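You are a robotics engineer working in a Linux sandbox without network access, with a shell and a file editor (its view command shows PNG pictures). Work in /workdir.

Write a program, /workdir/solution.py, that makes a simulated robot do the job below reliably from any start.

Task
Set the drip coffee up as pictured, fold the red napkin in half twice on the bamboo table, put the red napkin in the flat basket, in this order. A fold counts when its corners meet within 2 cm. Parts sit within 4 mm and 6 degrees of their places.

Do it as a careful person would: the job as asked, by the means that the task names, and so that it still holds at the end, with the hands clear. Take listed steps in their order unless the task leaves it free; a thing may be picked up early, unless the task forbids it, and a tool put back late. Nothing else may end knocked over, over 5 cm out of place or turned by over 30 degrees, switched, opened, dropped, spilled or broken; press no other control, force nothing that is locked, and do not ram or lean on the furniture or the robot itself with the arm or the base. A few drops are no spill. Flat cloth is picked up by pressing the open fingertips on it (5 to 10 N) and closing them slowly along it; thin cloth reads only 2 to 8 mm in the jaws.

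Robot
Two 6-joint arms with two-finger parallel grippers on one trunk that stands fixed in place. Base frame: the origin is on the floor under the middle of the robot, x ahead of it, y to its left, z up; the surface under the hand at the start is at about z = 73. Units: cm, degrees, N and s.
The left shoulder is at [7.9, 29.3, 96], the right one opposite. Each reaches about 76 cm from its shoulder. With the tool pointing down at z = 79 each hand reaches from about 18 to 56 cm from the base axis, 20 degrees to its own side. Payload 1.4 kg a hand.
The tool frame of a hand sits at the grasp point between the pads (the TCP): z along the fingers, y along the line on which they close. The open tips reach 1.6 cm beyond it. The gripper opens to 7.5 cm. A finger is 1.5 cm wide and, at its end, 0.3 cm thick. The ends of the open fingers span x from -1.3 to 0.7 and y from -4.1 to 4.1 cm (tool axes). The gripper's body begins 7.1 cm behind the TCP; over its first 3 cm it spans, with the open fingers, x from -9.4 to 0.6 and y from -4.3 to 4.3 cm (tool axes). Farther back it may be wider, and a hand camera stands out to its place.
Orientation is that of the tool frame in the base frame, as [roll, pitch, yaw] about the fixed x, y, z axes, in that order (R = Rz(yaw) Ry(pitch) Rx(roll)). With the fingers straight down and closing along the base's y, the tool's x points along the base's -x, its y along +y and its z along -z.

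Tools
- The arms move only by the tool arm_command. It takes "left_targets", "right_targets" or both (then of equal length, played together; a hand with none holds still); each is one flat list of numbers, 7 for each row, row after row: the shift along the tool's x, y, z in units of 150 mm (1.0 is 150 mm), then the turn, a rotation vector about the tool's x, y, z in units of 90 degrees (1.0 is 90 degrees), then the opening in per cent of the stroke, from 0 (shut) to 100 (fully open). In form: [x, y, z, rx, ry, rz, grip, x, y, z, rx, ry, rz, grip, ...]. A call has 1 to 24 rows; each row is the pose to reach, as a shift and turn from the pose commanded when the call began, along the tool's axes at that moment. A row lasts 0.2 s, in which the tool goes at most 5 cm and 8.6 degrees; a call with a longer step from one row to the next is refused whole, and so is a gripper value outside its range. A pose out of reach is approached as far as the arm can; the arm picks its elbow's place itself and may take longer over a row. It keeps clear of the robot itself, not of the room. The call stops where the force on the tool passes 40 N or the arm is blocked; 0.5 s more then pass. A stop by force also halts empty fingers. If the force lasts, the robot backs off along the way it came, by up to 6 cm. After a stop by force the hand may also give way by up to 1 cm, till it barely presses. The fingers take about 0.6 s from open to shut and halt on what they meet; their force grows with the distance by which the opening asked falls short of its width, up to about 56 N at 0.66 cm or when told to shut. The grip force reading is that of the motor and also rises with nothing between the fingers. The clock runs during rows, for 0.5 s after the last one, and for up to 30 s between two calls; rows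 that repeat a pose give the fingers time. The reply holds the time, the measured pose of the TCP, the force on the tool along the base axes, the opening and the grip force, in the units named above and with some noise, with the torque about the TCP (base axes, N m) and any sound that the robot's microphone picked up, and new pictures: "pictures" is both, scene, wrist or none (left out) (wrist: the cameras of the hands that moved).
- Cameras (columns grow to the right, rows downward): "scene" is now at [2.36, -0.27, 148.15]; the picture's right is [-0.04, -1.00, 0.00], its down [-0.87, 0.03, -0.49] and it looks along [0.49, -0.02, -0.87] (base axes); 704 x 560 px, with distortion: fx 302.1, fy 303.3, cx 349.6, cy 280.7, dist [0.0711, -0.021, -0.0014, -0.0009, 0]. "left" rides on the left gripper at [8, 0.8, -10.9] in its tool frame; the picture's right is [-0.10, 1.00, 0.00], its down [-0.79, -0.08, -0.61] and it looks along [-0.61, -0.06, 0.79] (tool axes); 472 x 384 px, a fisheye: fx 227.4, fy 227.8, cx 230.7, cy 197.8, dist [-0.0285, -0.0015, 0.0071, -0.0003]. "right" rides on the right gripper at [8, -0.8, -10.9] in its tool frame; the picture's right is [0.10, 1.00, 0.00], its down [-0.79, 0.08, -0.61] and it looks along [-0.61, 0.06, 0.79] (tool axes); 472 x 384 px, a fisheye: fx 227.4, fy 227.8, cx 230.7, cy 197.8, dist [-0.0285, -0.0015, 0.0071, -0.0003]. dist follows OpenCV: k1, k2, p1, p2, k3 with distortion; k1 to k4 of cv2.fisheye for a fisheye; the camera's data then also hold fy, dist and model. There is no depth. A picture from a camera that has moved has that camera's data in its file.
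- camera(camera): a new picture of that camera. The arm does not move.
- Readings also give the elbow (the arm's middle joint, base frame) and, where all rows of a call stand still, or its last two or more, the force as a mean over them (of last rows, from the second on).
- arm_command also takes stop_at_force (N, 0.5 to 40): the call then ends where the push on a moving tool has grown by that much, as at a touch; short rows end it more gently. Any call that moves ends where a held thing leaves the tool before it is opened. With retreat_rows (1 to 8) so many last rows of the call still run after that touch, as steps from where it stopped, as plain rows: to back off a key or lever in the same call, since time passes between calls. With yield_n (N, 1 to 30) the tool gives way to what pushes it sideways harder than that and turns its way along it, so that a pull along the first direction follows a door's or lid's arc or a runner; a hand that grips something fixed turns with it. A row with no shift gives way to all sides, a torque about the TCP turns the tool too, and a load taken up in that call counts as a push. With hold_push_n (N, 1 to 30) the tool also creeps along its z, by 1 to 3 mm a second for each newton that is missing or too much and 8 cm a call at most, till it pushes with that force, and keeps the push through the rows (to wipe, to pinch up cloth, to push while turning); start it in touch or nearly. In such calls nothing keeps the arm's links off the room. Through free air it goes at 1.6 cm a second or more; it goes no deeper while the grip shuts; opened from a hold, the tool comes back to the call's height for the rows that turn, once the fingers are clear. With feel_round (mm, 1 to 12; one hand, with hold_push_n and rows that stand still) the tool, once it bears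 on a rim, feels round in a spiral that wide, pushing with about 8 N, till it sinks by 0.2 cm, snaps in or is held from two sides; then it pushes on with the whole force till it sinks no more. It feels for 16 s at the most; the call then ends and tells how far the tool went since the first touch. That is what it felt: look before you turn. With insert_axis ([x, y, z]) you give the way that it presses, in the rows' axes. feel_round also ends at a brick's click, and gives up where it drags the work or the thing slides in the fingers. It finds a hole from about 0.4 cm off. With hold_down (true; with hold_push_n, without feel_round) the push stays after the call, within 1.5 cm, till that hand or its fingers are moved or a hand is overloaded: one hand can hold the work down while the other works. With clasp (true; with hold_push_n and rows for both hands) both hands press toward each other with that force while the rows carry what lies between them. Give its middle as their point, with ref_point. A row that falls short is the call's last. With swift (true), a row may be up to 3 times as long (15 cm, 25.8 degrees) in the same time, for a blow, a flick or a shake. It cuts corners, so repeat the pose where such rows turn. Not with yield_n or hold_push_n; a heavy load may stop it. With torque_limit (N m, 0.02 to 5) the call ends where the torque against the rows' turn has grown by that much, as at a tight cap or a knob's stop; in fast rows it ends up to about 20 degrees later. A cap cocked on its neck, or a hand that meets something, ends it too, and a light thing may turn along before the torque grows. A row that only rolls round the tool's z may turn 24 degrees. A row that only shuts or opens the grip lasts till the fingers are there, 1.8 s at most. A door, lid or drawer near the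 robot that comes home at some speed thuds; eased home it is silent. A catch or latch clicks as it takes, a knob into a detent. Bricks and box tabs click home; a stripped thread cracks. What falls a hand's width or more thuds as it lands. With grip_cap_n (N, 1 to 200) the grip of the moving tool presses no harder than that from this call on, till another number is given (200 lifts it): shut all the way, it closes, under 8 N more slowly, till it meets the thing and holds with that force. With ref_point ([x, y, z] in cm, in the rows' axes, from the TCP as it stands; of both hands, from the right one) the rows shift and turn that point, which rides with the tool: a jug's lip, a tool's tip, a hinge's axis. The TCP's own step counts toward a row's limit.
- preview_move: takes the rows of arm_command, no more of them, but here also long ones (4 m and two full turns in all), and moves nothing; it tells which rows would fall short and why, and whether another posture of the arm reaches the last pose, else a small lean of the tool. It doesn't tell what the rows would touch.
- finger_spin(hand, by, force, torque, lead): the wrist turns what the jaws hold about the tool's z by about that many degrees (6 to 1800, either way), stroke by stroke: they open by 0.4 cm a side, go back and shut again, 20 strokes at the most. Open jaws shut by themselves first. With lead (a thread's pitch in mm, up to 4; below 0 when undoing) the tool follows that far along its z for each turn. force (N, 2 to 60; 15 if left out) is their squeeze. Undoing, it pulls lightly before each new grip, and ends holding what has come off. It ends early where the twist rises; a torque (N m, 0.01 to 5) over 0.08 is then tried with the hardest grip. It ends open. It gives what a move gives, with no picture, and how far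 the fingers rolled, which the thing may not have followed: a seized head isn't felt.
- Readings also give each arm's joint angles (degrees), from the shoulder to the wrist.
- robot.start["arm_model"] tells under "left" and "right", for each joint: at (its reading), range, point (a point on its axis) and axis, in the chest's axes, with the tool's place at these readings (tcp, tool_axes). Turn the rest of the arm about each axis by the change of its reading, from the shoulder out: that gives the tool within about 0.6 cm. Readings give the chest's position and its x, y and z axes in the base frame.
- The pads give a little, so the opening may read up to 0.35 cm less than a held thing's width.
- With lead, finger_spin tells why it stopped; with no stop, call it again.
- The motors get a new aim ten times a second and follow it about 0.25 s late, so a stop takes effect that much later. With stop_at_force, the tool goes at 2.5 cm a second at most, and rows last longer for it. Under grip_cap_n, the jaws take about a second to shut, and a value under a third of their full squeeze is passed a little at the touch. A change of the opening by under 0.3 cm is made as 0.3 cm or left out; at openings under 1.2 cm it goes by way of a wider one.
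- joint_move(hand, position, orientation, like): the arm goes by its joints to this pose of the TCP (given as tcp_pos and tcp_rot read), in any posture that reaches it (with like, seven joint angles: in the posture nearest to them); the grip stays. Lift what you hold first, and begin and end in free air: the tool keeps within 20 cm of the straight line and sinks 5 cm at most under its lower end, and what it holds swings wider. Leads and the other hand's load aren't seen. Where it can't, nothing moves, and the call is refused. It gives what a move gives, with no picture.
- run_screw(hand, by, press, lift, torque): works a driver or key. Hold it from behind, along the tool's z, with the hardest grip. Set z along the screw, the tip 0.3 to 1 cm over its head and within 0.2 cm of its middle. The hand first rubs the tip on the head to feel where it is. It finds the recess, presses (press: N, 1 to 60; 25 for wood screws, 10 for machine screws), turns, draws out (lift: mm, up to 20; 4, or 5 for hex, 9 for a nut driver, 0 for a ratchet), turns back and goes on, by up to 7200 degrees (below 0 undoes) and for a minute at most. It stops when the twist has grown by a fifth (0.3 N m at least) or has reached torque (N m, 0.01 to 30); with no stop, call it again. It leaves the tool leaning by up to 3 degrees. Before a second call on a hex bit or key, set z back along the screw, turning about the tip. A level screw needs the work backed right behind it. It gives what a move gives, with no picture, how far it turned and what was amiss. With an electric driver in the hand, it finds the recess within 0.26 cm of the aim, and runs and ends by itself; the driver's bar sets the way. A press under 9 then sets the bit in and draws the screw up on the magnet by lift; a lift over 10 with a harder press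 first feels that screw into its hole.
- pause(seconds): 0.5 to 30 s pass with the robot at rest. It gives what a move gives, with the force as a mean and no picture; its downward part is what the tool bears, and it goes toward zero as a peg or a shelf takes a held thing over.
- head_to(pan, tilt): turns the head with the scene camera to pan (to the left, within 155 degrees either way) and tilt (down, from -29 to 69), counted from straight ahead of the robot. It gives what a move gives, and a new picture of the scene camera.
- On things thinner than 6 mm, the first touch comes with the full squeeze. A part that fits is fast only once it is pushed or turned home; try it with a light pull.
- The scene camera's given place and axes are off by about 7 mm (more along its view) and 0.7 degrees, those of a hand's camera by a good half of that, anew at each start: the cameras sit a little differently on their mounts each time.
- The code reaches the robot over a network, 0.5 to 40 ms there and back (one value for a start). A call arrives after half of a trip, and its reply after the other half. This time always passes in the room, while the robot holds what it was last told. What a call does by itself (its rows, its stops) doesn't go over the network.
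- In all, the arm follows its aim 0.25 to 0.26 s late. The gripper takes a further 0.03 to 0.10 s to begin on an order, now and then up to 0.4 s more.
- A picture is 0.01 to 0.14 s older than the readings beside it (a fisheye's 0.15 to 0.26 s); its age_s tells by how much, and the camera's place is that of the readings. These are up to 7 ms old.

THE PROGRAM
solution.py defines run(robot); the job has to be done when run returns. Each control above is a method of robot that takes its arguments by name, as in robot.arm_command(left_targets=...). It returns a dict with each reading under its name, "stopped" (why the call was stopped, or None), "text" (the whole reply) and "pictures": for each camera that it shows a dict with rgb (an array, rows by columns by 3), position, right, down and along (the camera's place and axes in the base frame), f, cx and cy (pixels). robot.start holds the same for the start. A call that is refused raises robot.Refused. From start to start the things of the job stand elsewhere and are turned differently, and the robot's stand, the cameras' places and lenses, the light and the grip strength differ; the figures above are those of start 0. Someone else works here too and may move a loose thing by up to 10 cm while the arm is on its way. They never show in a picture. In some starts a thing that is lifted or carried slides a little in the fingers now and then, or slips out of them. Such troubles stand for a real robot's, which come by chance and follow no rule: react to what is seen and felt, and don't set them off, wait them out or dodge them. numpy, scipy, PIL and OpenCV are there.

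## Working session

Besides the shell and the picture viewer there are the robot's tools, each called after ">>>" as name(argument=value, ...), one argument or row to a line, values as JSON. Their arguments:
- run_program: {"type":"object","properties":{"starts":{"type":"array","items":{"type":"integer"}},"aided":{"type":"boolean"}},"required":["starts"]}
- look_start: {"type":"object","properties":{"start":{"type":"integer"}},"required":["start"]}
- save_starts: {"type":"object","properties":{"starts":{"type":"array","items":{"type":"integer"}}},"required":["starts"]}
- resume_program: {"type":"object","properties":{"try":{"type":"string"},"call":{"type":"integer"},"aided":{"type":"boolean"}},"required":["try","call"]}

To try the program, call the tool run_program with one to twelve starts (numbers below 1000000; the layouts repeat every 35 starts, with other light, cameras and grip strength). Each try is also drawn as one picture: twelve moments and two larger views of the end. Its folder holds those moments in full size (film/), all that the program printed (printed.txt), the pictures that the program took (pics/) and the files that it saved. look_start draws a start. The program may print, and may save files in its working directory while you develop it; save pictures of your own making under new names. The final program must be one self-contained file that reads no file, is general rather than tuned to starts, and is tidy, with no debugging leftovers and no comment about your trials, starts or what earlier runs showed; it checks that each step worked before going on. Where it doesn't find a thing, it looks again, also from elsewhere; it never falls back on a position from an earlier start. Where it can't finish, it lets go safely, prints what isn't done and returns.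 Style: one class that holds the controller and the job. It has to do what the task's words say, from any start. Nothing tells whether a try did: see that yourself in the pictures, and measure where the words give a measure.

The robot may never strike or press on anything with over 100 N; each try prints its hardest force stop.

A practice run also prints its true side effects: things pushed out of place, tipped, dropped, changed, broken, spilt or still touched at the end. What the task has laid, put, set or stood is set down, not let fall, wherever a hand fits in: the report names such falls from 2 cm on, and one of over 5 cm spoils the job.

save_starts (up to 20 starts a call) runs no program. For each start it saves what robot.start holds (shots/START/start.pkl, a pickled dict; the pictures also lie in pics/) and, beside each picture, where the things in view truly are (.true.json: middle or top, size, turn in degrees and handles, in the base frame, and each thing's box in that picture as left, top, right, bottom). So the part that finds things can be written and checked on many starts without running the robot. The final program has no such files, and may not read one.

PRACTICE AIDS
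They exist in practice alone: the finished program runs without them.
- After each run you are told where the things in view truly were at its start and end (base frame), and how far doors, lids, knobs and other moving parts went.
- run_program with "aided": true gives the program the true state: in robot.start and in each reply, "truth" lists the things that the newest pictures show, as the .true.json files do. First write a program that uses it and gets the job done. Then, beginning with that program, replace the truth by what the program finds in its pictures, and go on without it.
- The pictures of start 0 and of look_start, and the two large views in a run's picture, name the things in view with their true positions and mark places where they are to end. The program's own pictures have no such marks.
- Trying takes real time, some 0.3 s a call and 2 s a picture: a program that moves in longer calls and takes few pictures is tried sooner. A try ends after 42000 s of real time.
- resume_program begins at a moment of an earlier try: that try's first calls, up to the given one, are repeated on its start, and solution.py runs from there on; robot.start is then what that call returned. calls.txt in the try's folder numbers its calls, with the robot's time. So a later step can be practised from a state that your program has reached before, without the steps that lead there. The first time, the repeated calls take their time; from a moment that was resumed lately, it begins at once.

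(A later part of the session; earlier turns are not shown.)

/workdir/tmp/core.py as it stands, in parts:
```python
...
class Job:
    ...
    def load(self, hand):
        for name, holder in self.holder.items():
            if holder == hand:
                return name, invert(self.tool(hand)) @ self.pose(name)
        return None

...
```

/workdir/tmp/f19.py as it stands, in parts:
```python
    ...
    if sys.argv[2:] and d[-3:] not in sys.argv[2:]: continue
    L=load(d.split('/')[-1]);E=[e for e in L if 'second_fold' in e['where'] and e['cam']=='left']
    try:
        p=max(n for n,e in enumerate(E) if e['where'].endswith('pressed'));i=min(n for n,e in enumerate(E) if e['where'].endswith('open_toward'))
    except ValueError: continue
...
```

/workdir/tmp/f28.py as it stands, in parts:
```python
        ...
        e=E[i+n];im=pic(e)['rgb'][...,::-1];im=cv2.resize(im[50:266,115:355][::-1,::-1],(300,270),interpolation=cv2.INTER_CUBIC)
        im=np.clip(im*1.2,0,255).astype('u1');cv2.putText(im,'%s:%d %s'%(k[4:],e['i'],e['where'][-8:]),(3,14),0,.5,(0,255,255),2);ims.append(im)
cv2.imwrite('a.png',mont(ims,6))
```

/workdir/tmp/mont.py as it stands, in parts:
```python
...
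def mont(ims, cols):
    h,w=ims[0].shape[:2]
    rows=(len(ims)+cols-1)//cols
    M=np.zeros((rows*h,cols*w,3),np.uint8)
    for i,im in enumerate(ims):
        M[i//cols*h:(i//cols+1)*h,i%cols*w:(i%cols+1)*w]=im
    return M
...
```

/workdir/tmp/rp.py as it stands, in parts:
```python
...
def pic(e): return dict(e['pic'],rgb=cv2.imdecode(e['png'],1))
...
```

View /workdir/tmp/a.png

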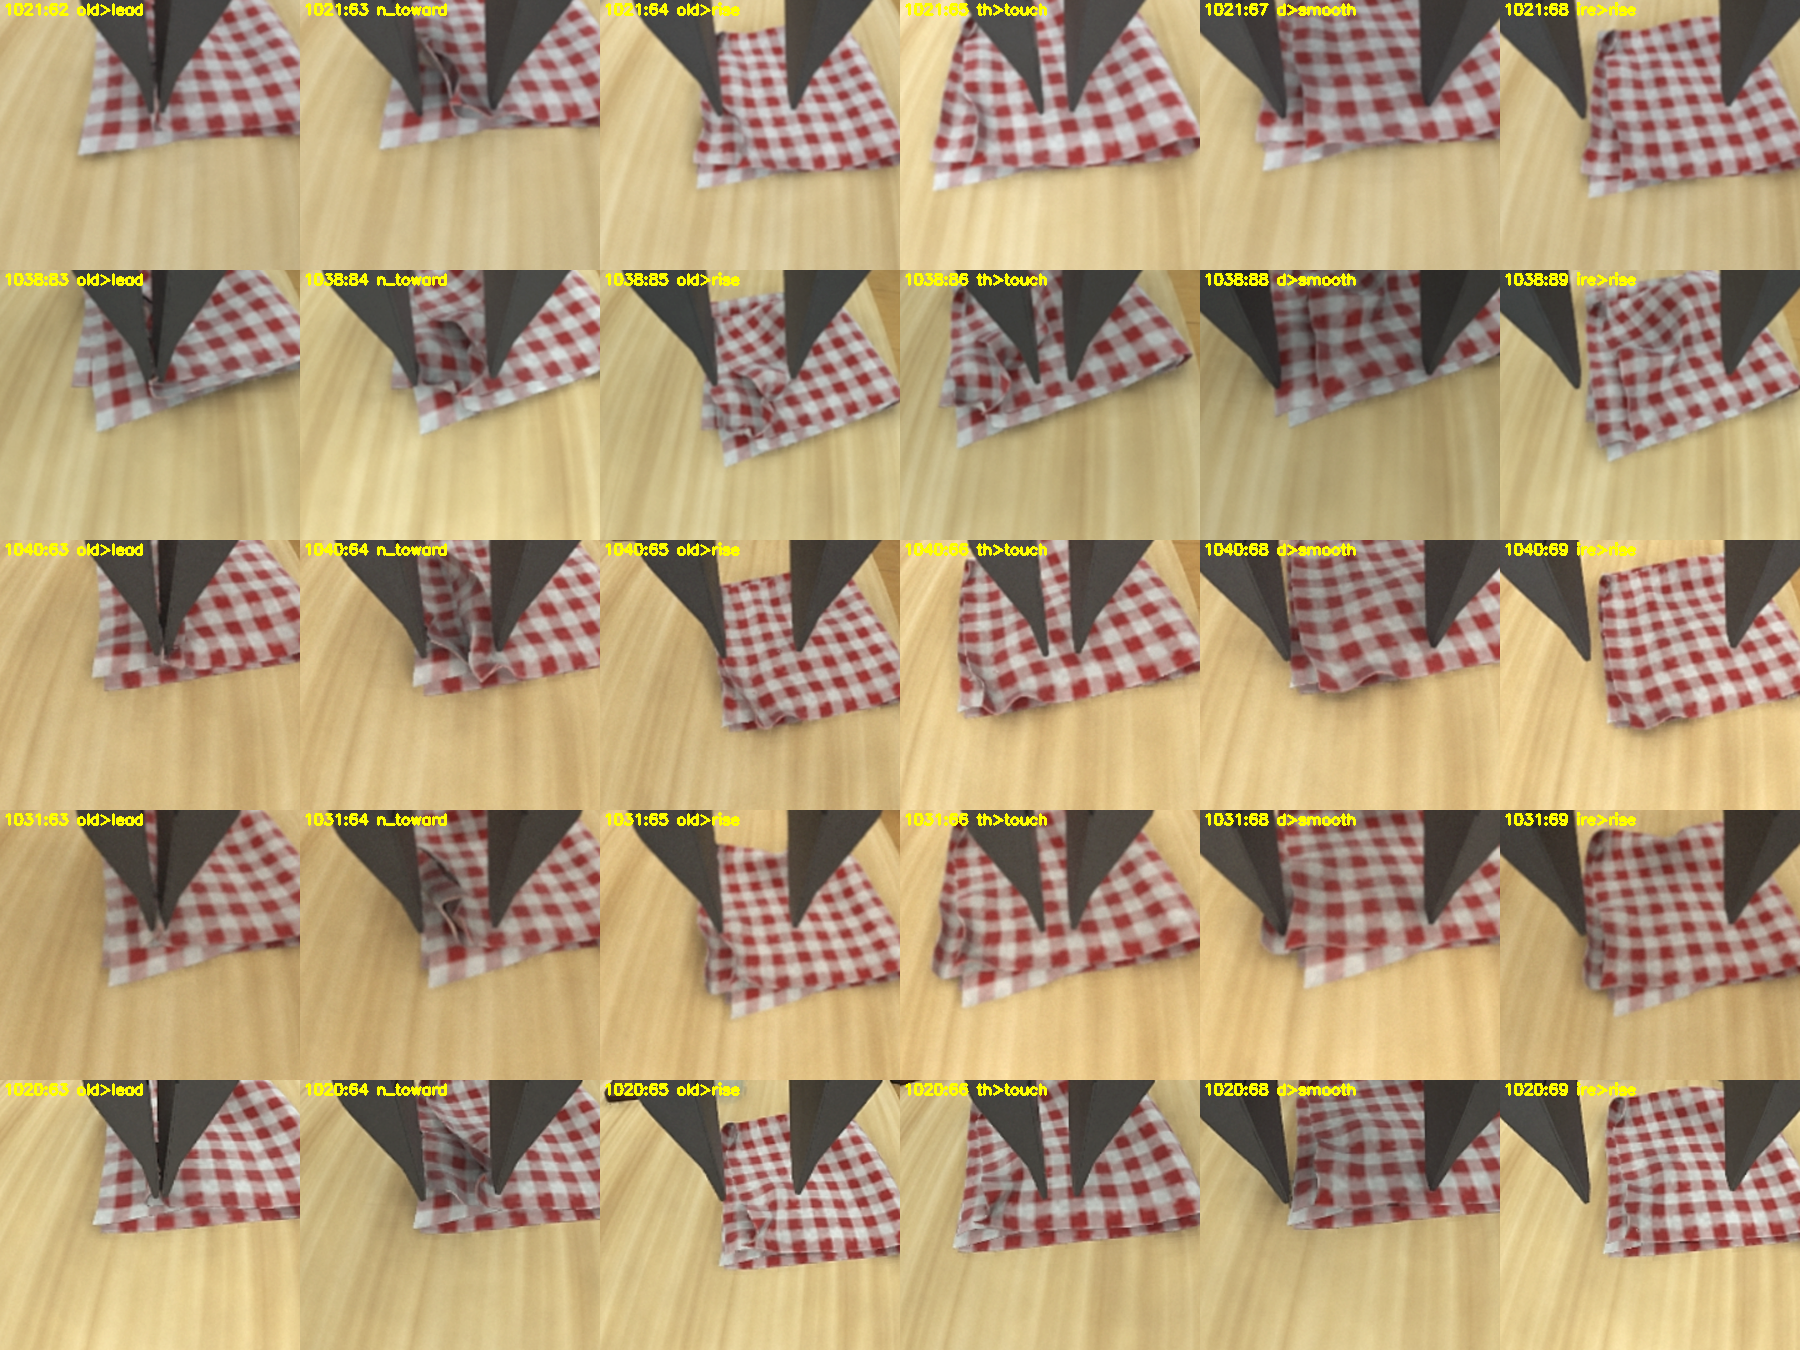

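```bash
cd /workdir/tmp; cat f19.py; python3 f19.py 047 | cut -c1-170; cat > f29.py <<'E'
# f29.py run_start...: left-hand zooms of the fold-2 pinch and landing
from seq import *
ims=[]
for k in sys.argv[1:]:
    L=load(k.replace('_','_start'));E=[e for e in L if 'second_fold' in e['where'] and e['cam']=='left']
    i=max(n for n,e in enumerate(E) if e['where'].endswith('pressed'));o=[n for n,e in enumerate(E) if e['where'].endswith('open_toward') and n>i]
    for n in [i,i+1,i+2,i+3]+[o[0]-1,o[0]] if o else [i,i+1,i+2,i+3,i+3,i+3]:
        e=E[min(n,len(E)-1)];im=pic(e)['rgb'][...,::-1];im=cv2.resize(im[115:235,170:303][::-1,::-1],(300,270),interpolation=cv2.INTER_CUBIC)
        im=np.clip(im*1.3,0,255).astype('u1');cv2.putText(im,'%s:%d %s'%(k[4:],e['i'],e['where'][-8:]),(3,14),0,.5,(0,255,255),2);ims.append(im)
cv2.imwrite('a.png',mont(ims,6))
E
python3 f29.py 047_1021 047_1038 047_1040 047_1031 047_1020
```

```text
# f19.py RUN [starts]: c1/c2 relative to the left fingertips in fold 2: pressed, closed, before release; then final relative to release base
from seq import *
for d in sorted(glob.glob('/workdir/runs/'+sys.argv[1]+'*')):
    if sys.argv[2:] and d[-3:] not in sys.argv[2:]: continue
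    L=load(d.split('/')[-1]);E=[e for e in L if 'second_fold' in e['where'] and e['cam']=='left']
    try:
        p=max(n for n,e in enumerate(E) if e['where'].endswith('pressed'));i=min(n for n,e in enumerate(E) if e['where'].endswith('open_toward'))
    except ValueError: continue
    C=np.array(job(E[p]).truth['red napkin']['own_corners']);R=turn(2,heading(C[3]-C[2]))[:3,:3];f=lambda v:'%4.1f,%4.1f,%4.1f'%tuple(v)
    def rel(e,e2=None):
        j=job(e);T=carry(j.tool('left'),TIPS);C=np.array(job(e2 or e).truth['red napkin']['own_corners'])
        if e2: T[2]=73
        return f((C[1]-T)@R)+' '+f((C[2]-T)@R)
    print(d[-3:],'g%.2f'%job(E[p+1]).reading['left_finger_gap'],rel(E[p]),'|',rel(E[p+1]),'|',rel(E[i-1]),'|',rel(E[i-1],L[-1]))
016 g0.23 -2.1, 1.8, 1.1 -2.0, 2.3, 0.4 | -1.2, 0.6, 1.7 -1.2, 1.8, 1.2 | -1.3, 0.5, 0.6 -2.5, 1.7,-0.6 | 10.2, 2.3, 0.2 10.2, 3.8, 0.8
020 g0.15 -0.7, 1.5, 0.1 -1.5, 1.7, 0.0 | -0.7, 0.9, 1.2 -0.7,-0.0, 1.2 | -0.6, 0.7, 1.3 -0.6,-0.2, 1.3 |  2.8, 0.7, 0.5  1.6, 0.6, 0.8
021 g0.24 -2.5, 1.7, 0.2 -2.7, 2.1,-0.2 | -1.7, 0.5, 2.4 -1.6, 1.7, 0.6 | -1.5, 0.6, 2.2 -1.6, 1.7, 0.5 |  3.4, 2.2, 0.6  0.7, 3.0, 0.6
024 g0.23 -1.5, 0.2, 1.0 -1.3, 0.7, 0.2 | -1.0,-1.4, 1.6 -0.8, 0.1, 1.0 | -1.1,-0.8, 1.0 -0.4,-0.9, 1.1 | 12.6,-0.5, 0.1 11.3,-0.0, 0.8
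031 g0.29 -1.4, 0.9, 0.4 -1.6, 0.8,-0.1 | -0.6, 0.4, 0.3 -0.6, 0.6, 0.4 | -0.5,-0.0, 0.1 -0.5, 0.2, 0.2 |  3.8,-0.3, 1.5  3.0, 0.1, 1.0
032 g0.62 -0.3,-0.2, 0.1 -0.1, 0.6,-0.1 |  0.7,-0.7, 0.9  0.6, 0.1, 0.6 |  0.7,-0.4, 0.8  0.6, 0.4, 0.6 |  4.8,-0.4, 1.0  3.6, 0.5, 0.9
038 g0.29 -1.6, 1.1, 1.0 -1.1, 1.7, 0.2 | -0.7, 0.6, 0.6 -0.6, 1.0, 1.3 | -0.9, 0.1, 0.8 -0.4, 0.7, 0.9 | 10.5, 6.9, 1.0  8.3, 6.4, 0.5
039 g0.73 -2.3, 1.3, 0.8 -2.3, 1.3, 0.7 | -1.8, 1.1, 1.1 -1.4, 1.3, 0.4 | -1.9, 0.8, 1.9 -1.8, 0.2, 0.9 | 12.6, 2.1, 0.5 11.4, 3.1, 1.0
040 g0.21  0.5,-0.1, 0.2 -0.2, 0.5,-0.0 |  0.6,-0.3, 1.2  0.7, 0.2,-0.0 |  1.0,-0.6, 1.2  0.9,-0.1, 0.0 |  4.4,-0.3, 0.2  3.1, 0.6, 1.2
```

View /workdir/tmp/a.png

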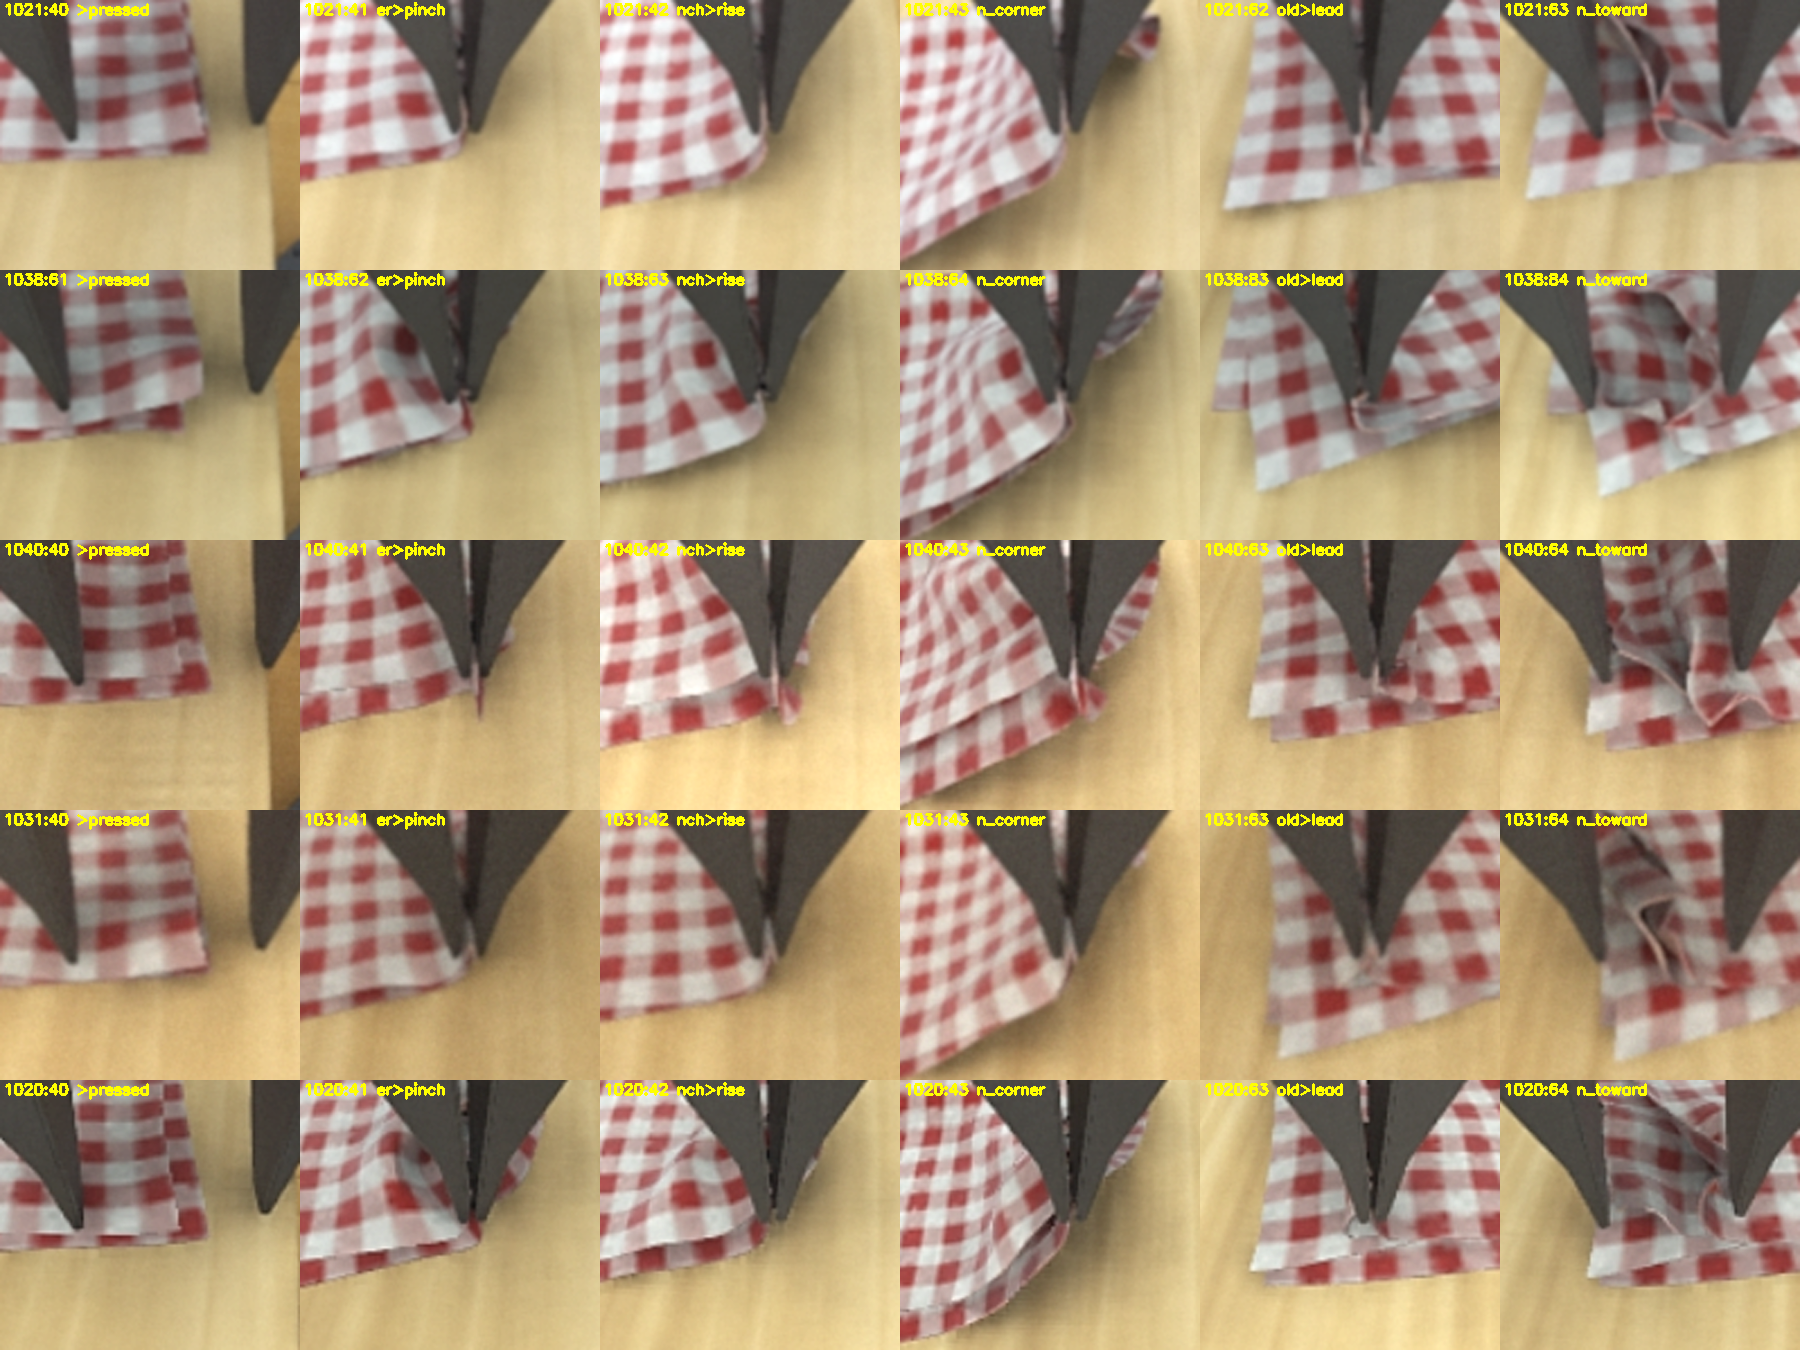

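```bash
cd /workdir/tmp; grep -E 'NAP|^#' ../runs/047_start1038/out.txt | awk '/NAP 3[0-9] |NAP [45][0-9] |NAP 6[0-4] /{print last; print} /^#/{last=$0}' | cut -c1-135 | tail -62; grep -E '@ level|@ pressed|press [lr]' ../runs/047_start1036/out.txt | cut -c1-150; grep -E 'NAP 1[2-7]' ../runs/047_start1036/out.txt; grep -n "def gathering" -A16 ../src/*.py;  grep -n "def strip_site" -A22 ../src/*.py
```

```text
#43 t105 w734 first_fold>flatten>smooth>touch l 10 [40.28 10.73 74.46] lag [0. 0. 0.] F [0.2, 0.0, 2.6] gap 1.27 0.1 
    NAP 34 l [61.4 15.8  0.2] [31.9 11.2  0.1] [32.2 11.6  0.1] [62.1 15.4  0.1] 0.51
#44 t109 w780 first_fold>flatten>smooth l 17 [38.3   9.84 74.56] lag [0. 0. 0.] F [2.3, 0.1, 6.8] gap 7.28 0.1 
    NAP 35 l [60.9 15.9  0.2] [31.4 10.9  0.3] [31.7 11.5  0.1] [61.7 15.5  0.1] 0.52
#47 t117 w811 find_napkin>survey>park>travel l 24 [ 22.09  40.8  100.04] lag [ 0.02 -0.12  0.02] F [-0.1, 1.1, -0.5] gap 7.3 0.0 
    NAP 36 s [60.9 15.9  0.2] [31.4 10.9  0.3] [31.7 11.5  0.1] [61.7 15.5  0.1] 0.52
#51 t126 w834 second_fold>draw_back>slide>touch l 6 [45.16  6.45 80.76] lag [0.05 0.09 0.15] F [-2.2, 1.2, -0.3] gap 0.0 40.9 
    NAP 37 l [60.9 15.9  0.2] [31.4 10.9  0.3] [31.7 11.5  0.1] [61.7 15.5  0.1] 0.52
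#53 t129 w842 second_fold>draw_back>slide>touch>align>nudge l 1 [45.43  6.19 76.81] lag [0.21 0.05 0.39] F [0.9, 0.2, 0.6] gap 0.0 40.5
    NAP 38 l [60.9 15.9  0.2] [31.5 10.9  0.3] [31.8 11.4  0.1] [61.7 15.5  0.1] 0.52
#55 t133 w869 second_fold>draw_back>slide l 4 [46.43  5.98 74.21] lag [0. 0. 0.] F [-2.4, 1.1, 3.8] gap 0.0 40.6 
    NAP 39 l [61.3 16.   0.2] [32.2 10.5  0.3] [32.5 11.1  0.1] [62.  15.6  0.1] 0.52
#56 t135 w884 second_fold>draw_back>slide>rise l 10 [46.68  6.15 80.29] lag [ 0.21  0.2  -1.9 ] F [-0.1, -0.6, 0.2] gap 0.0 40.7 
    NAP 40 l [61.3 16.   0.2] [32.2 10.5  0.3] [32.5 11.1  0.1] [62.  15.6  0.1] 0.52
#58 t139 w896 second_fold>take_open_corner>pinch>travel l 14 [34.06 12.27 83.56] lag [-0.03  0.31 -0.07] F [0.7, -0.9, -0.5] gap 4.98 0
    NAP 41 l [61.3 16.   0.2] [32.2 10.5  0.3] [32.5 11.1  0.1] [62.  15.6  0.1] 0.52
#59 t142 w901 second_fold>take_open_corner>pinch l 7 [34.21 10.51 79.36] lag [0.03 0.11 0.01] F [0.1, 0.2, -0.8] gap 4.98 0.1 
    NAP 42 l [61.3 16.   0.2] [32.2 10.5  0.3] [32.5 11.1  0.1] [62.  15.6  0.1] 0.52
#62 t147 w930 second_fold>take_open_corner>pinch>press l 10 [33.94  9.82 74.66] lag [0. 0. 0.] F [-2.0, 1.4, 7.5] gap 4.96 0.1 
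    NAP 43 l [61.3 16.   0.2] [32.3 10.5  0.3] [32.6 11.1  0.1] [62.  15.6  0.1] 0.52
#63 t148 w938 second_fold>take_open_corner>pinch>pressed>pressed l 1 [33.94  9.82 74.66] lag [0. 0. 0.] F [-1.2, 1.8, 7.6] gap 4.96 0.0
    NAP 44 l [60.7 16.4  0.3] [34.9 10.3  0.9] [35.2 11.1  1.1] [61.6 15.8  0.1] 0.5
#64 t152 w983 second_fold>take_open_corner>pinch l 17 [35.57 10.21 74.64] lag [0. 0. 0.] F [-2.9, 0.2, 9.0] gap 0.72 41.6 
    NAP 45 l [60.7 16.4  0.3] [34.8 10.7  2.2] [35.2 11.3  2.3] [61.6 15.8  0.1] 0.5
#65 t153 w1002 second_fold>take_open_corner>pinch>rise l 6 [35.51 10.68 75.98] lag [-0.02  0.45 -1.67] F [0.2, 0.7, -1.7] gap 0.7 40.0 
    NAP 46 l [60.7 16.4  0.3] [33.  10.6  1. ] [33.5 11.6  1.2] [61.6 15.8  0.1] 0.51
#67 t156 w1024 second_fold>take_open_corner>open_toward l 5 [34.71 10.65 75.91] lag [-0.07  0.06 -0.11] F [1.0, -0.1, -0.3] gap 2.96 0.
    NAP 47 l [60.7 16.4  0.3] [32.9 10.5  0.8] [33.5 11.6  1.2] [61.6 15.8  0.1] 0.51
#68 t158 w1035 second_fold>take_open_corner>rise l 8 [34.73 10.65 81.79] lag [-0.02  0.09 -0.29] F [0.3, -1.1, -0.5] gap 2.96 0.0 
    NAP 48 l [60.7 16.4  0.3] [32.9 10.5  0.8] [33.5 11.6  1.2] [61.6 15.8  0.1] 0.51
#69 t159 w1040 second_fold>take_open_corner>flatten>travel l 4 [36.05  9.71 83.69] lag [ 0.04 -0.03  0.05] F [-0.6, -0.5, 0.4] gap 4.96
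    NAP 49 l [60.7 16.4  0.3] [32.9 10.5  0.8] [33.5 11.6  1.2] [61.6 15.8  0.1] 0.51
#71 t163 w1050 second_fold>take_open_corner>flatten>smooth>touch l 4 [39.98 10.63 80.59] lag [-0.07 -0.12  0.01] F [-3.0, 0.1, 1.0] gap
    NAP 50 l [60.7 16.4  0.3] [32.9 10.5  0.8] [33.5 11.6  1.2] [61.6 15.8  0.1] 0.51
#73 t166 w1057 econd_fold>take_open_corner>flatten>smooth>touch>align>nudge l 1 [40.22 10.43 76.74] lag [ 0.1  -0.04  0.21] F [-0.3, 0.
    NAP 51 l [60.7 16.4  0.3] [32.9 10.5  0.8] [33.5 11.6  1.2] [61.6 15.8  0.1] 0.51
#74 t168 w1073 second_fold>take_open_corner>flatten>smooth>touch l 10 [40.17 10.3  74.44] lag [0. 0. 0.] F [-0.2, 0.6, 4.0] gap 1.25 0.
    NAP 52 l [60.8 16.3  0.4] [31.7 11.3  0.8] [32.3 11.9  0.3] [61.7 15.6  0.1] 0.52
#75 t172 w1121 second_fold>take_open_corner>flatten>smooth l 17 [38.03  9.49 74.53] lag [0. 0. 0.] F [2.8, 0.5, 7.7] gap 7.24 0.0 
    NAP 53 l [60.3 16.4  0.4] [31.2 11.2  1. ] [31.7 11.9  0.3] [61.2 15.7  0.1] 0.52
#78 t180 w1148 find_napkin>survey>park>travel l 24 [ 22.08  41.07 100.05] lag [0.02 0.15 0.03] F [-0.8, -1.5, -0.8] gap 7.26 0.1 
    NAP 54 s [60.3 16.4  0.4] [31.2 11.2  1. ] [31.7 11.9  0.3] [61.2 15.7  0.1] 0.52
#82 t189 w1171 second_fold>draw_back>slide>touch l 6 [45.05  6.8  80.69] lag [0.15 0.02 0.09] F [-1.3, 1.4, 0.1] gap 0.0 42.7 
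    NAP 55 l [60.3 16.4  0.4] [31.2 11.2  1. ] [31.7 11.9  0.3] [61.2 15.7  0.1] 0.52
#85 t192 w1180 second_fold>draw_back>slide>touch>align>nudge l 1 [45.17  6.64 76.63] lag [ 0.02  0.01 -0.11] F [0.3, -0.3, 0.5] gap 0.0
    NAP 56 l [60.2 16.4  0.4] [31.2 11.2  1. ] [31.7 11.9  0.3] [61.2 15.7  0.1] 0.52
#87 t196 w1210 second_fold>draw_back>slide l 5 [46.41  6.37 74.25] lag [0. 0. 0.] F [-2.1, 0.5, 3.8] gap 0.0 43.1 
    NAP 57 l [60.7 16.6  0.3] [32.1 10.9  1.1] [32.5 11.6  0.3] [61.7 15.8  0.1] 0.52
#88 t199 w1225 second_fold>draw_back>slide>rise l 10 [46.64  6.48 80.42] lag [ 0.18  0.13 -1.81] F [-0.1, 0.8, -0.1] gap 0.0 42.9 
    NAP 58 l [60.7 16.6  0.3] [32.1 10.9  1.1] [32.5 11.6  0.3] [61.7 15.8  0.1] 0.52
#90 t203 w1237 second_fold>take_open_corner>pinch>travel l 14 [34.16 12.44 83.54] lag [ 0.03  0.08 -0.09] F [0.6, 0.3, -0.3] gap 4.96 0
    NAP 59 l [60.7 16.6  0.3] [32.1 10.9  1.1] [32.5 11.6  0.3] [61.7 15.8  0.1] 0.52
#91 t205 w1243 second_fold>take_open_corner>pinch l 7 [33.97 10.64 79.59] lag [0.07 0.01 0.24] F [0.5, 0.8, 0.6] gap 4.96 0.0 
    NAP 60 l [60.7 16.6  0.3] [32.1 10.9  1.1] [32.5 11.6  0.3] [61.7 15.8  0.1] 0.52
#93 t210 w1264 second_fold>take_open_corner>pinch>press l 10 [33.75 10.04 74.69] lag [0. 0. 0.] F [-1.7, 0.4, 7.4] gap 4.96 0.1 
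    NAP 61 l [60.7 16.6  0.3] [32.1 10.9  1.1] [32.5 11.6  0.3] [61.7 15.8  0.1] 0.52
#94 t211 w1271 second_fold>take_open_corner>pinch>pressed>pressed l 1 [33.74 10.04 74.66] lag [0. 0. 0.] F [-2.0, 0.9, 7.2] gap 4.96 0.
    NAP 62 l [59.8 17.8  0.1] [35.4 10.6  0.7] [35.4 11.   1.4] [61.3 15.9  0.1] 0.49
#95 t215 w1307 second_fold>take_open_corner>pinch l 17 [35.9  10.07 74.71] lag [0. 0. 0.] F [-2.7, 0.3, 8.3] gap 0.29 17.8 
    NAP 63 l [60.  17.9  0.1] [35.  11.3  1.9] [35.  11.7  2.6] [61.3 15.8  0.1] 0.49
#96 t216 w1324 second_fold>take_open_corner>pinch>rise l 6 [35.46 10.77 76.04] lag [-0.4  0.7 -1.7] F [0.0, 0.7, 0.3] gap 0.29 17.5 
    NAP 64 l [59.9 18.1  0.1] [35.7 11.3  5.5] [35.7 11.7  6.2] [61.4 15.8  0.1] 0.47
#23 t54 w194 first_fold>pinch>press l 10 [33.19 24.44 74.59] lag [0. 0. 0.] F [-2.4, -0.6, 8.9] gap 4.96 0.1 
#23 t54 w194 first_fold>pinch>press r 10 [35.03 -3.27 74.32] lag [0. 0. 0.] F [-2.0, -3.2, 6.4] gap 5.02 0.7 
@ level l 0.86 F9>-1.2 r -1.01 F6>1.2
#24 t55 w213 first_fold>pinch>press l 5 [33.22 24.52 74.56] lag [0. 0. 0.] F [-0.7, -1.7, 9.6] gap 4.96 0.0 
#24 t55 w213 first_fold>pinch>press r 5 [35.05 -3.24 74.29] lag [0. 0. 0.] F [0.0, -3.1, 8.5] gap 5.02 0.6 
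@ level l -0.28 F10>0.0 r -0.85 F8>1.2
#25 t57 w230 first_fold>pinch>press l 5 [33.22 24.52 74.56] lag [0. 0. 0.] F [-0.9, -1.5, 9.4] gap 4.96 0.2 
#25 t57 w230 first_fold>pinch>press r 5 [35.03 -3.12 74.25] lag [0. 0. 0.] F [-1.3, -3.4, 8.9] gap 5.02 0.1 
@ level l -0.48 F9>0.7 r -0.93 F9>1.2
#26 t58 w246 first_fold>pinch>press l 5 [33.21 24.55 74.54] lag [0. 0. 0.] F [-2.8, -0.3, 9.7] gap 4.96 0.0 
#26 t58 w246 first_fold>pinch>press r 5 [35.06 -3.13 74.22] lag [0. 0. 0.] F [-1.4, -4.7, 8.9] gap 5.02 0.7 
@ level l 0.93 F10>-0.4 r -0.82 F9>1.2
#27 t60 w261 first_fold>pinch>press l 5 [33.25 24.57 74.55] lag [0. 0. 0.] F [-3.0, -0.9, 9.0] gap 4.96 0.0 
#27 t60 w261 first_fold>pinch>press r 5 [35.11 -3.11 74.21] lag [0. 0. 0.] F [-3.2, -3.4, 9.6] gap 4.99 0.0 
@ level l 0.75 F9>-0.4 r 1.11 F10>-0.7
#28 t61 w280 first_fold>pinch>press l 5 [33.27 24.58 74.57] lag [0. 0. 0.] F [-0.7, -1.5, 9.0] gap 4.96 0.2 
#28 t61 w280 first_fold>pinch>press r 5 [35.14 -3.13 74.2 ] lag [0. 0. 0.] F [-2.5, -3.7, 9.8] gap 4.99 0.1 
@ level l -1.32 F9>0.0 r 1.08 F10>-0.7
#29 t63 w300 first_fold>pinch>press l 5 [33.27 24.58 74.57] lag [0. 0. 0.] F [0.3, -2.1, 10.2] gap 4.96 0.0 
#29 t63 w300 first_fold>pinch>press r 5 [35.15 -3.12 74.21] lag [0. 0. 0.] F [-0.8, -3.5, 9.9] gap 5.02 0.1 
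@ level l -1.27 F10>0.0 r -0.86 F10>0.4
#30 t64 w320 first_fold>pinch>press l 5 [33.26 24.58 74.57] lag [0. 0. 0.] F [0.3, -1.0, 9.8] gap 4.96 0.1 
#30 t64 w320 first_fold>pinch>press r 5 [35.14 -3.12 74.2 ] lag [0. 0. 0.] F [-1.9, -3.4, 9.1] gap 5.02 0.8 
@ level l -1.24 F10>0.0 r -0.73 F9>0.4
@ pressed l obs 15 miss [-0.16 -0.05] z 0.01 roll 1.5 [ 0. 24.  0.]
@ pressed r obs 15 miss [-0.05  0.05] z -0.35 roll -2.2 [ 0. 24.  0.]
    NAP 12 l [32.1 27.4  0.1] [34.3 -2.9  0.1] [62.8 -2.4  0.1] [62.  27.9  0.1] 0.99
    NAP 13 r [32.1 27.4  0.1] [34.3 -2.9  0.1] [62.8 -2.4  0.1] [62.  27.9  0.1] 0.99
    NAP 14 l [32.5 27.6  0.1] [33.7 -2.7  0.1] [62.8 -2.4  0.1] [62.  27.9  0.1] 1.0
    NAP 15 r [32.5 27.6  0.1] [33.7 -2.7  0.1] [62.8 -2.4  0.1] [62.  27.9  0.1] 1.0
    NAP 16 l [35.5 27.9  0. ] [34.1 -2.   0.1] [62.9 -2.2  0.1] [61.9 28.1  0.1] 0.97
    NAP 17 r [35.5 27.9  0. ] [34.1 -2.   0.1] [62.9 -2.2  0.1] [61.9 28.1  0.1] 0.97
../src/45_cloth.py:40:def gathering(pose, way, start, gap, step, follow):
../src/45_cloth.py-41-    """The pose and gap of a hand that has gone from one gap to another on cloth that lies toward way.
../src/45_cloth.py-42-
../src/45_cloth.py-43-    It follows by a share of the change, so that the inner finger stays, and rolls to keep the outer one a step lower.
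../src/45_cloth.py-44-    """
../src/45_cloth.py-45-    pivot = shift(*carry(pose, TIPS) + way * gap / 2) @ turn(2, heading(way))
../src/45_cloth.py-46-    roll = np.degrees(step / max(start + 0.3, 1.5) - step / max(gap + 0.3, 1.5))
../src/45_cloth.py-47-    return shift(*way * (start - gap) * follow) @ pivot @ turn(1, roll) @ invert(pivot) @ pose, gap
../src/45_cloth.py-48-
../src/45_cloth.py-49-
../src/45_cloth.py-50-def flat_frame(point, yaw):
../src/45_cloth.py-51-    return shift(*point[:2], TABLE) @ turn(2, yaw)
../src/45_cloth.py-52-
../src/45_cloth.py-53-
../src/45_cloth.py-54-def line_aims(frame, x, z, width, facings):
../src/45_cloth.py-55-    """Each hand's spot and yaw for holding the ends of a line, x ahead of its frame and z over it."""
../src/45_cloth.py-56-    return {hand: (carry(frame, [x, -SIDE[hand] * width / 2, z]), heading(frame[:2, 0]) + 90 * facing)
../src/45_cloth.py:60:def strip_site(poses, edge, limit):
../src/45_cloth.py-61-    """Where the first fold's open side is laid, no farther left than limit: a frame with x toward the fold.
../src/45_cloth.py-62-
../src/45_cloth.py-63-    The strip points at the robot, keeps off the other things, and lets the hands finish both folds within easy reach.
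../src/45_cloth.py-64-    """
../src/45_cloth.py-65-    area = np.array([[x, y, 0, 2.5] for x in np.linspace(0, 19, 5) for y in np.linspace(-15, 15, 7)])
../src/45_cloth.py-66-    sites = []
../src/45_cloth.py-67-    for slant, y in itertools.product(range(10, 31, 4), range(-10, 36)):
../src/45_cloth.py-68-        site = flat_frame([0, y], slant - 90)
../src/45_cloth.py-69-        site = shift(max(edge + V['margin'], 26) - carry(site, area[:, :3])[:, 0].min()) @ site
../src/45_cloth.py-70-        balls = np.column_stack([carry(site, area[:, :3]), area[:, 3]])
../src/45_cloth.py-71-        room = min(distance(balls, name, pose) for name, pose in poses.items() if name in RINGS)
../src/45_cloth.py-72-        reaches = [norm(carry(site, spot)[:2] - [6, -30 * SIDE[hand]])
../src/45_cloth.py-73-                   for hand, spot in (('left', [4.5, 14, 0]), ('right', [28, 0, 0]), ('right', [3.5, -14, 0]))]
../src/45_cloth.py-74-        sites.append((np.sum(np.maximum(np.subtract(reaches, [56, 48, 50]), 0) ** 2) / 10 + slant / 10 + abs(y - 10) / 50
../src/45_cloth.py-75-                      + 10 * max(-room, 0) + 5 * max(balls[:, 1].max() - limit, 0), len(sites), site))
../src/45_cloth.py-76-    return min(sites)[2]
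```

```bash
cd /workdir/tmp; for r in 045 046; do python3 seq.py $r F1 pinl F2 2>&1 | sed 's/{.*}//' | cut -c1-100 | awk '/^[0-9]/{printf "\n%s ",$1;next}{sub(/^ +/,"");gsub(/#[0-9]+ a *[0-9]+/,"");printf "%s ",$0}' | tr -s ' ' | sed 's/, /,/g' | cut -c1-200; done; echo; head -1 ../runs/046_*/out.txt | grep -v '^$' | paste - - | cut -c10-150
```

```text
946 F1 0-3 -0.1,-0.4,0.5 | 1-2 0.8,-1.1,0.7 pinl 0-3 0.2,-0.2,0.2 | 1-2 -0.5,-0.1,0.1 F2 c0 1.0,0.9,0.0 | c1 1.7,0.7,1.0 | c2 1.5,-1.7,0.5 MAX 2.7 xy 2.6 
947 F1 0-3 -0.2,-0.7,0.3 | 1-2 0.4,-1.5,0.1 pinl 0-3 -0.0,-0.6,0.5 | 1-2 1.6,-0.7,2.0 F2 c0 0.0,0.4,0.0 | c1 -0.6,1.1,1.5 | c2 0.0,-1.0,1.8 MAX 2.3 xy 2.2 
950 F1 0-3 0.2,-0.9,0.7 | 1-2 1.1,-1.0,0.3 pinl 0-3 0.4,-0.7,0.2 | 1-2 -0.2,-0.6,1.8 F2 c0 0.6,0.1,0.0 | c1 1.6,0.4,0.4 | c2 0.3,0.5,1.3 MAX 1.7 xy 1.6 
951 F1 0-3 1.3,-2.9,0.6 | 1-2 1.9,-0.6,0.4 pinl 0-3 1.4,-2.8,0.6 | 1-2 0.2,1.3,-0.4 F2 c0 1.9,-1.7,0.0 | c1 -1.7,0.7,0.7 | c2 -1.4,-0.2,1.0 MAX 4.4 xy 4.4 
952 F1 0-3 -0.0,-0.4,0.1 | 1-2 0.8,-1.2,0.3 pinl 0-3 0.2,-0.1,0.1 | 1-2 0.0,-0.3,-0.3 F2 c0 0.4,0.6,0.0 | c1 -0.3,1.3,1.7 | c2 -0.8,1.4,1.3 MAX 2.2 xy 1.6 
954 F1 0-3 -1.2,0.4,0.6 | 1-2 2.0,-2.1,2.7 pinl 0-3 -0.7,0.5,0.6 | 1-2 -0.1,-0.4,0.5 
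957 F1 0-3 0.3,-1.0,0.6 | 1-2 0.6,-1.1,0.4 pinl 0-3 0.4,-0.7,0.3 | 1-2 -0.2,-0.7,1.4 F2 c0 0.7,0.3,0.1 | c1 0.9,0.3,1.1 | c2 -0.5,0.5,1.5 MAX 1.8 xy 1.4 
961 F1 0-3 0.1,-1.5,0.4 | 1-2 1.1,-1.2,0.1 pinl 0-3 0.1,-1.1,0.5 | 1-2 -0.2,-0.4,0.3 F2 c0 0.7,0.4,0.0 | c1 1.8,-0.2,0.9 | c2 0.7,-0.0,0.8 MAX 2.0 xy 1.8 
962 F1 0-3 -0.6,-0.9,0.2 | 1-2 0.3,-2.1,0.1 pinl 0-3 -0.3,-1.0,0.4 | 1-2 -0.1,-1.2,0.5 F2 c0 -0.0,0.3,0.0 | c1 -1.2,-0.4,1.7 | c2 -2.9,0.9,1.9 MAX 3.6 xy 3.0 
966 F1 0-3 0.4,-1.2,0.3 | 1-2 0.9,-1.3,0.3 pinl 0-3 0.5,-1.1,0.2 | 1-2 0.2,0.5,-0.4 F2 c0 0.9,-0.1,0.1 | c1 -2.1,-1.2,1.0 | c2 -1.2,-1.6,4.7 MAX 5.3 xy 3.2 
968 
969 F1 0-3 -0.0,-0.7,1.1 | 1-2 1.4,-1.1,1.1 pinl 0-3 0.2,-0.6,0.3 | 1-2 -0.1,-0.6,2.4 F2 c0 0.1,0.6,0.0 | c1 -0.2,1.2,1.1 | c2 -13.3,-4.7,2.0 MAX 14.6 xy 14.4 

1001 F1 0-3 0.5,-0.7,0.1 | 1-2 0.9,0.1,0.1 pinl 0-3 0.5,-0.5,0.0 | 1-2 0.0,1.1,0.1 F2 c0 0.6,0.2,0.0 | c1 0.1,0.5,0.1 | c2 -0.9,-0.0,0.3 MAX 1.6 xy 1.5 
1003 F1 0-3 0.8,-0.6,0.2 | 1-2 1.0,0.3,0.1 pinl 0-3 0.4,0.6,0.0 | 1-2 -0.3,-0.3,2.0 F2 c0 0.3,1.3,0.0 | c1 -0.0,1.5,0.3 | c2 -0.4,0.4,0.4 MAX 1.6 xy 1.5 
1004 F1 0-3 0.6,-0.9,0.6 | 1-2 1.1,0.9,0.1 pinl 0-3 0.3,0.4,0.1 | 1-2 0.8,0.4,2.4 F2 c0 0.6,1.3,0.0 | c1 1.2,1.1,0.5 | c2 -11.3,-7.6,0.7 MAX 15.2 xy 15.2 
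981 F1 0-3 0.6,-0.8,0.5 | 1-2 1.0,0.1,0.0 pinl 0-3 0.5,0.6,0.0 | 1-2 -0.0,0.4,0.1 F2 c0 0.3,1.4,0.0 | c1 3.7,0.6,0.2 | c2 3.6,-0.1,0.2 MAX 3.8 xy 3.8 
982 F1 0-3 -0.8,-2.5,0.1 | 1-2 0.0,1.8,0.5 pinl 0-3 -1.8,-2.1,0.1 | 1-2 2.3,2.3,2.3 F2 c0 -0.8,-1.6,0.1 | c1 2.4,-1.8,1.9 | c2 1.9,-4.3,1.7 MAX 5.0 xy 4.7 
985 F1 0-3 0.3,-0.1,0.2 | 1-2 0.5,0.2,0.0 pinl 0-3 -0.2,0.9,0.0 | 1-2 -0.7,0.4,0.9 F2 c0 -0.0,1.5,0.0 | c1 1.2,0.9,1.4 | c2 -1.6,-0.2,0.7 MAX 3.1 xy 3.0 
986 F1 0-3 1.1,-1.1,0.2 | 1-2 1.4,0.6,0.0 pinl 0-3 0.4,0.0,0.1 | 1-2 -0.0,0.9,0.3 F2 c0 0.5,0.8,0.0 | c1 0.3,0.8,0.3 | c2 -0.8,0.6,0.5 MAX 1.4 xy 1.3 
987 F1 0-3 0.4,-0.8,0.1 | 1-2 0.8,-0.3,0.1 pinl 0-3 0.4,-0.7,0.1 | 1-2 -0.0,0.3,0.6 F2 c0 0.4,0.4,0.1 | c1 1.9,0.1,0.3 | c2 1.5,0.8,0.2 MAX 1.9 xy 1.9 
989 F1 0-3 0.1,-0.3,0.4 | 1-2 0.4,-0.2,0.1 pinl 0-3 0.1,-0.1,0.3 | 1-2 0.1,0.9,0.9 F2 c0 0.2,0.5,0.0 | c1 0.3,1.0,0.6 | c2 -0.8,1.6,0.7 MAX 1.9 xy 1.8 
992 F1 0-3 1.0,-1.2,0.5 | 1-2 1.4,0.5,0.0 pinl 0-3 -1.0,2.7,0.0 | 1-2 -0.2,-0.4,0.8 F2 c0 -0.6,3.3,0.0 | c1 -1.3,3.0,0.4 | c2 -3.1,2.2,0.6 MAX 3.8 xy 3.8 
996 F1 0-3 0.8,-1.6,0.2 | 1-2 1.5,0.4,0.0 pinl 0-3 -0.0,0.3,0.0 | 1-2 -0.0,0.4,0.0 F2 c0 0.2,1.1,0.0 | c1 0.3,1.0,1.2 | c2 -9.7,-3.3,0.7 MAX 11.0 xy 11.0 
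997 F1 0-3 0.1,-0.6,0.2 | 1-2 0.4,-0.5,0.1 pinl 0-3 0.1,-0.3,0.2 | 1-2 -0.4,-1.6,2.2 F2 c0 0.0,0.5,0.0 | c1 2.9,-0.9,0.5 | c2 2.4,-1.1,1.4 MAX 3.2 xy 3.2 

ns/046_start1001/out.txt <==	{'stow': 0}
ns/046_start1003/out.txt <==	{'stow': 0}
ns/046_start1004/out.txt <==	{'stow': 0}
ns/046_start981/out.txt <==	{'stow': 0}
ns/046_start982/out.txt <==	{'stow': 0}
ns/046_start985/out.txt <==	{'stow': 0}
ns/046_start986/out.txt <==	{'stow': 0}
ns/046_start987/out.txt <==	{'stow': 0}
ns/046_start989/out.txt <==	{'stow': 0}
ns/046_start992/out.txt <==	{'stow': 0}
ns/046_start996/out.txt <==	{'stow': 0}
ns/046_start997/out.txt <==	{'stow': 0}
```

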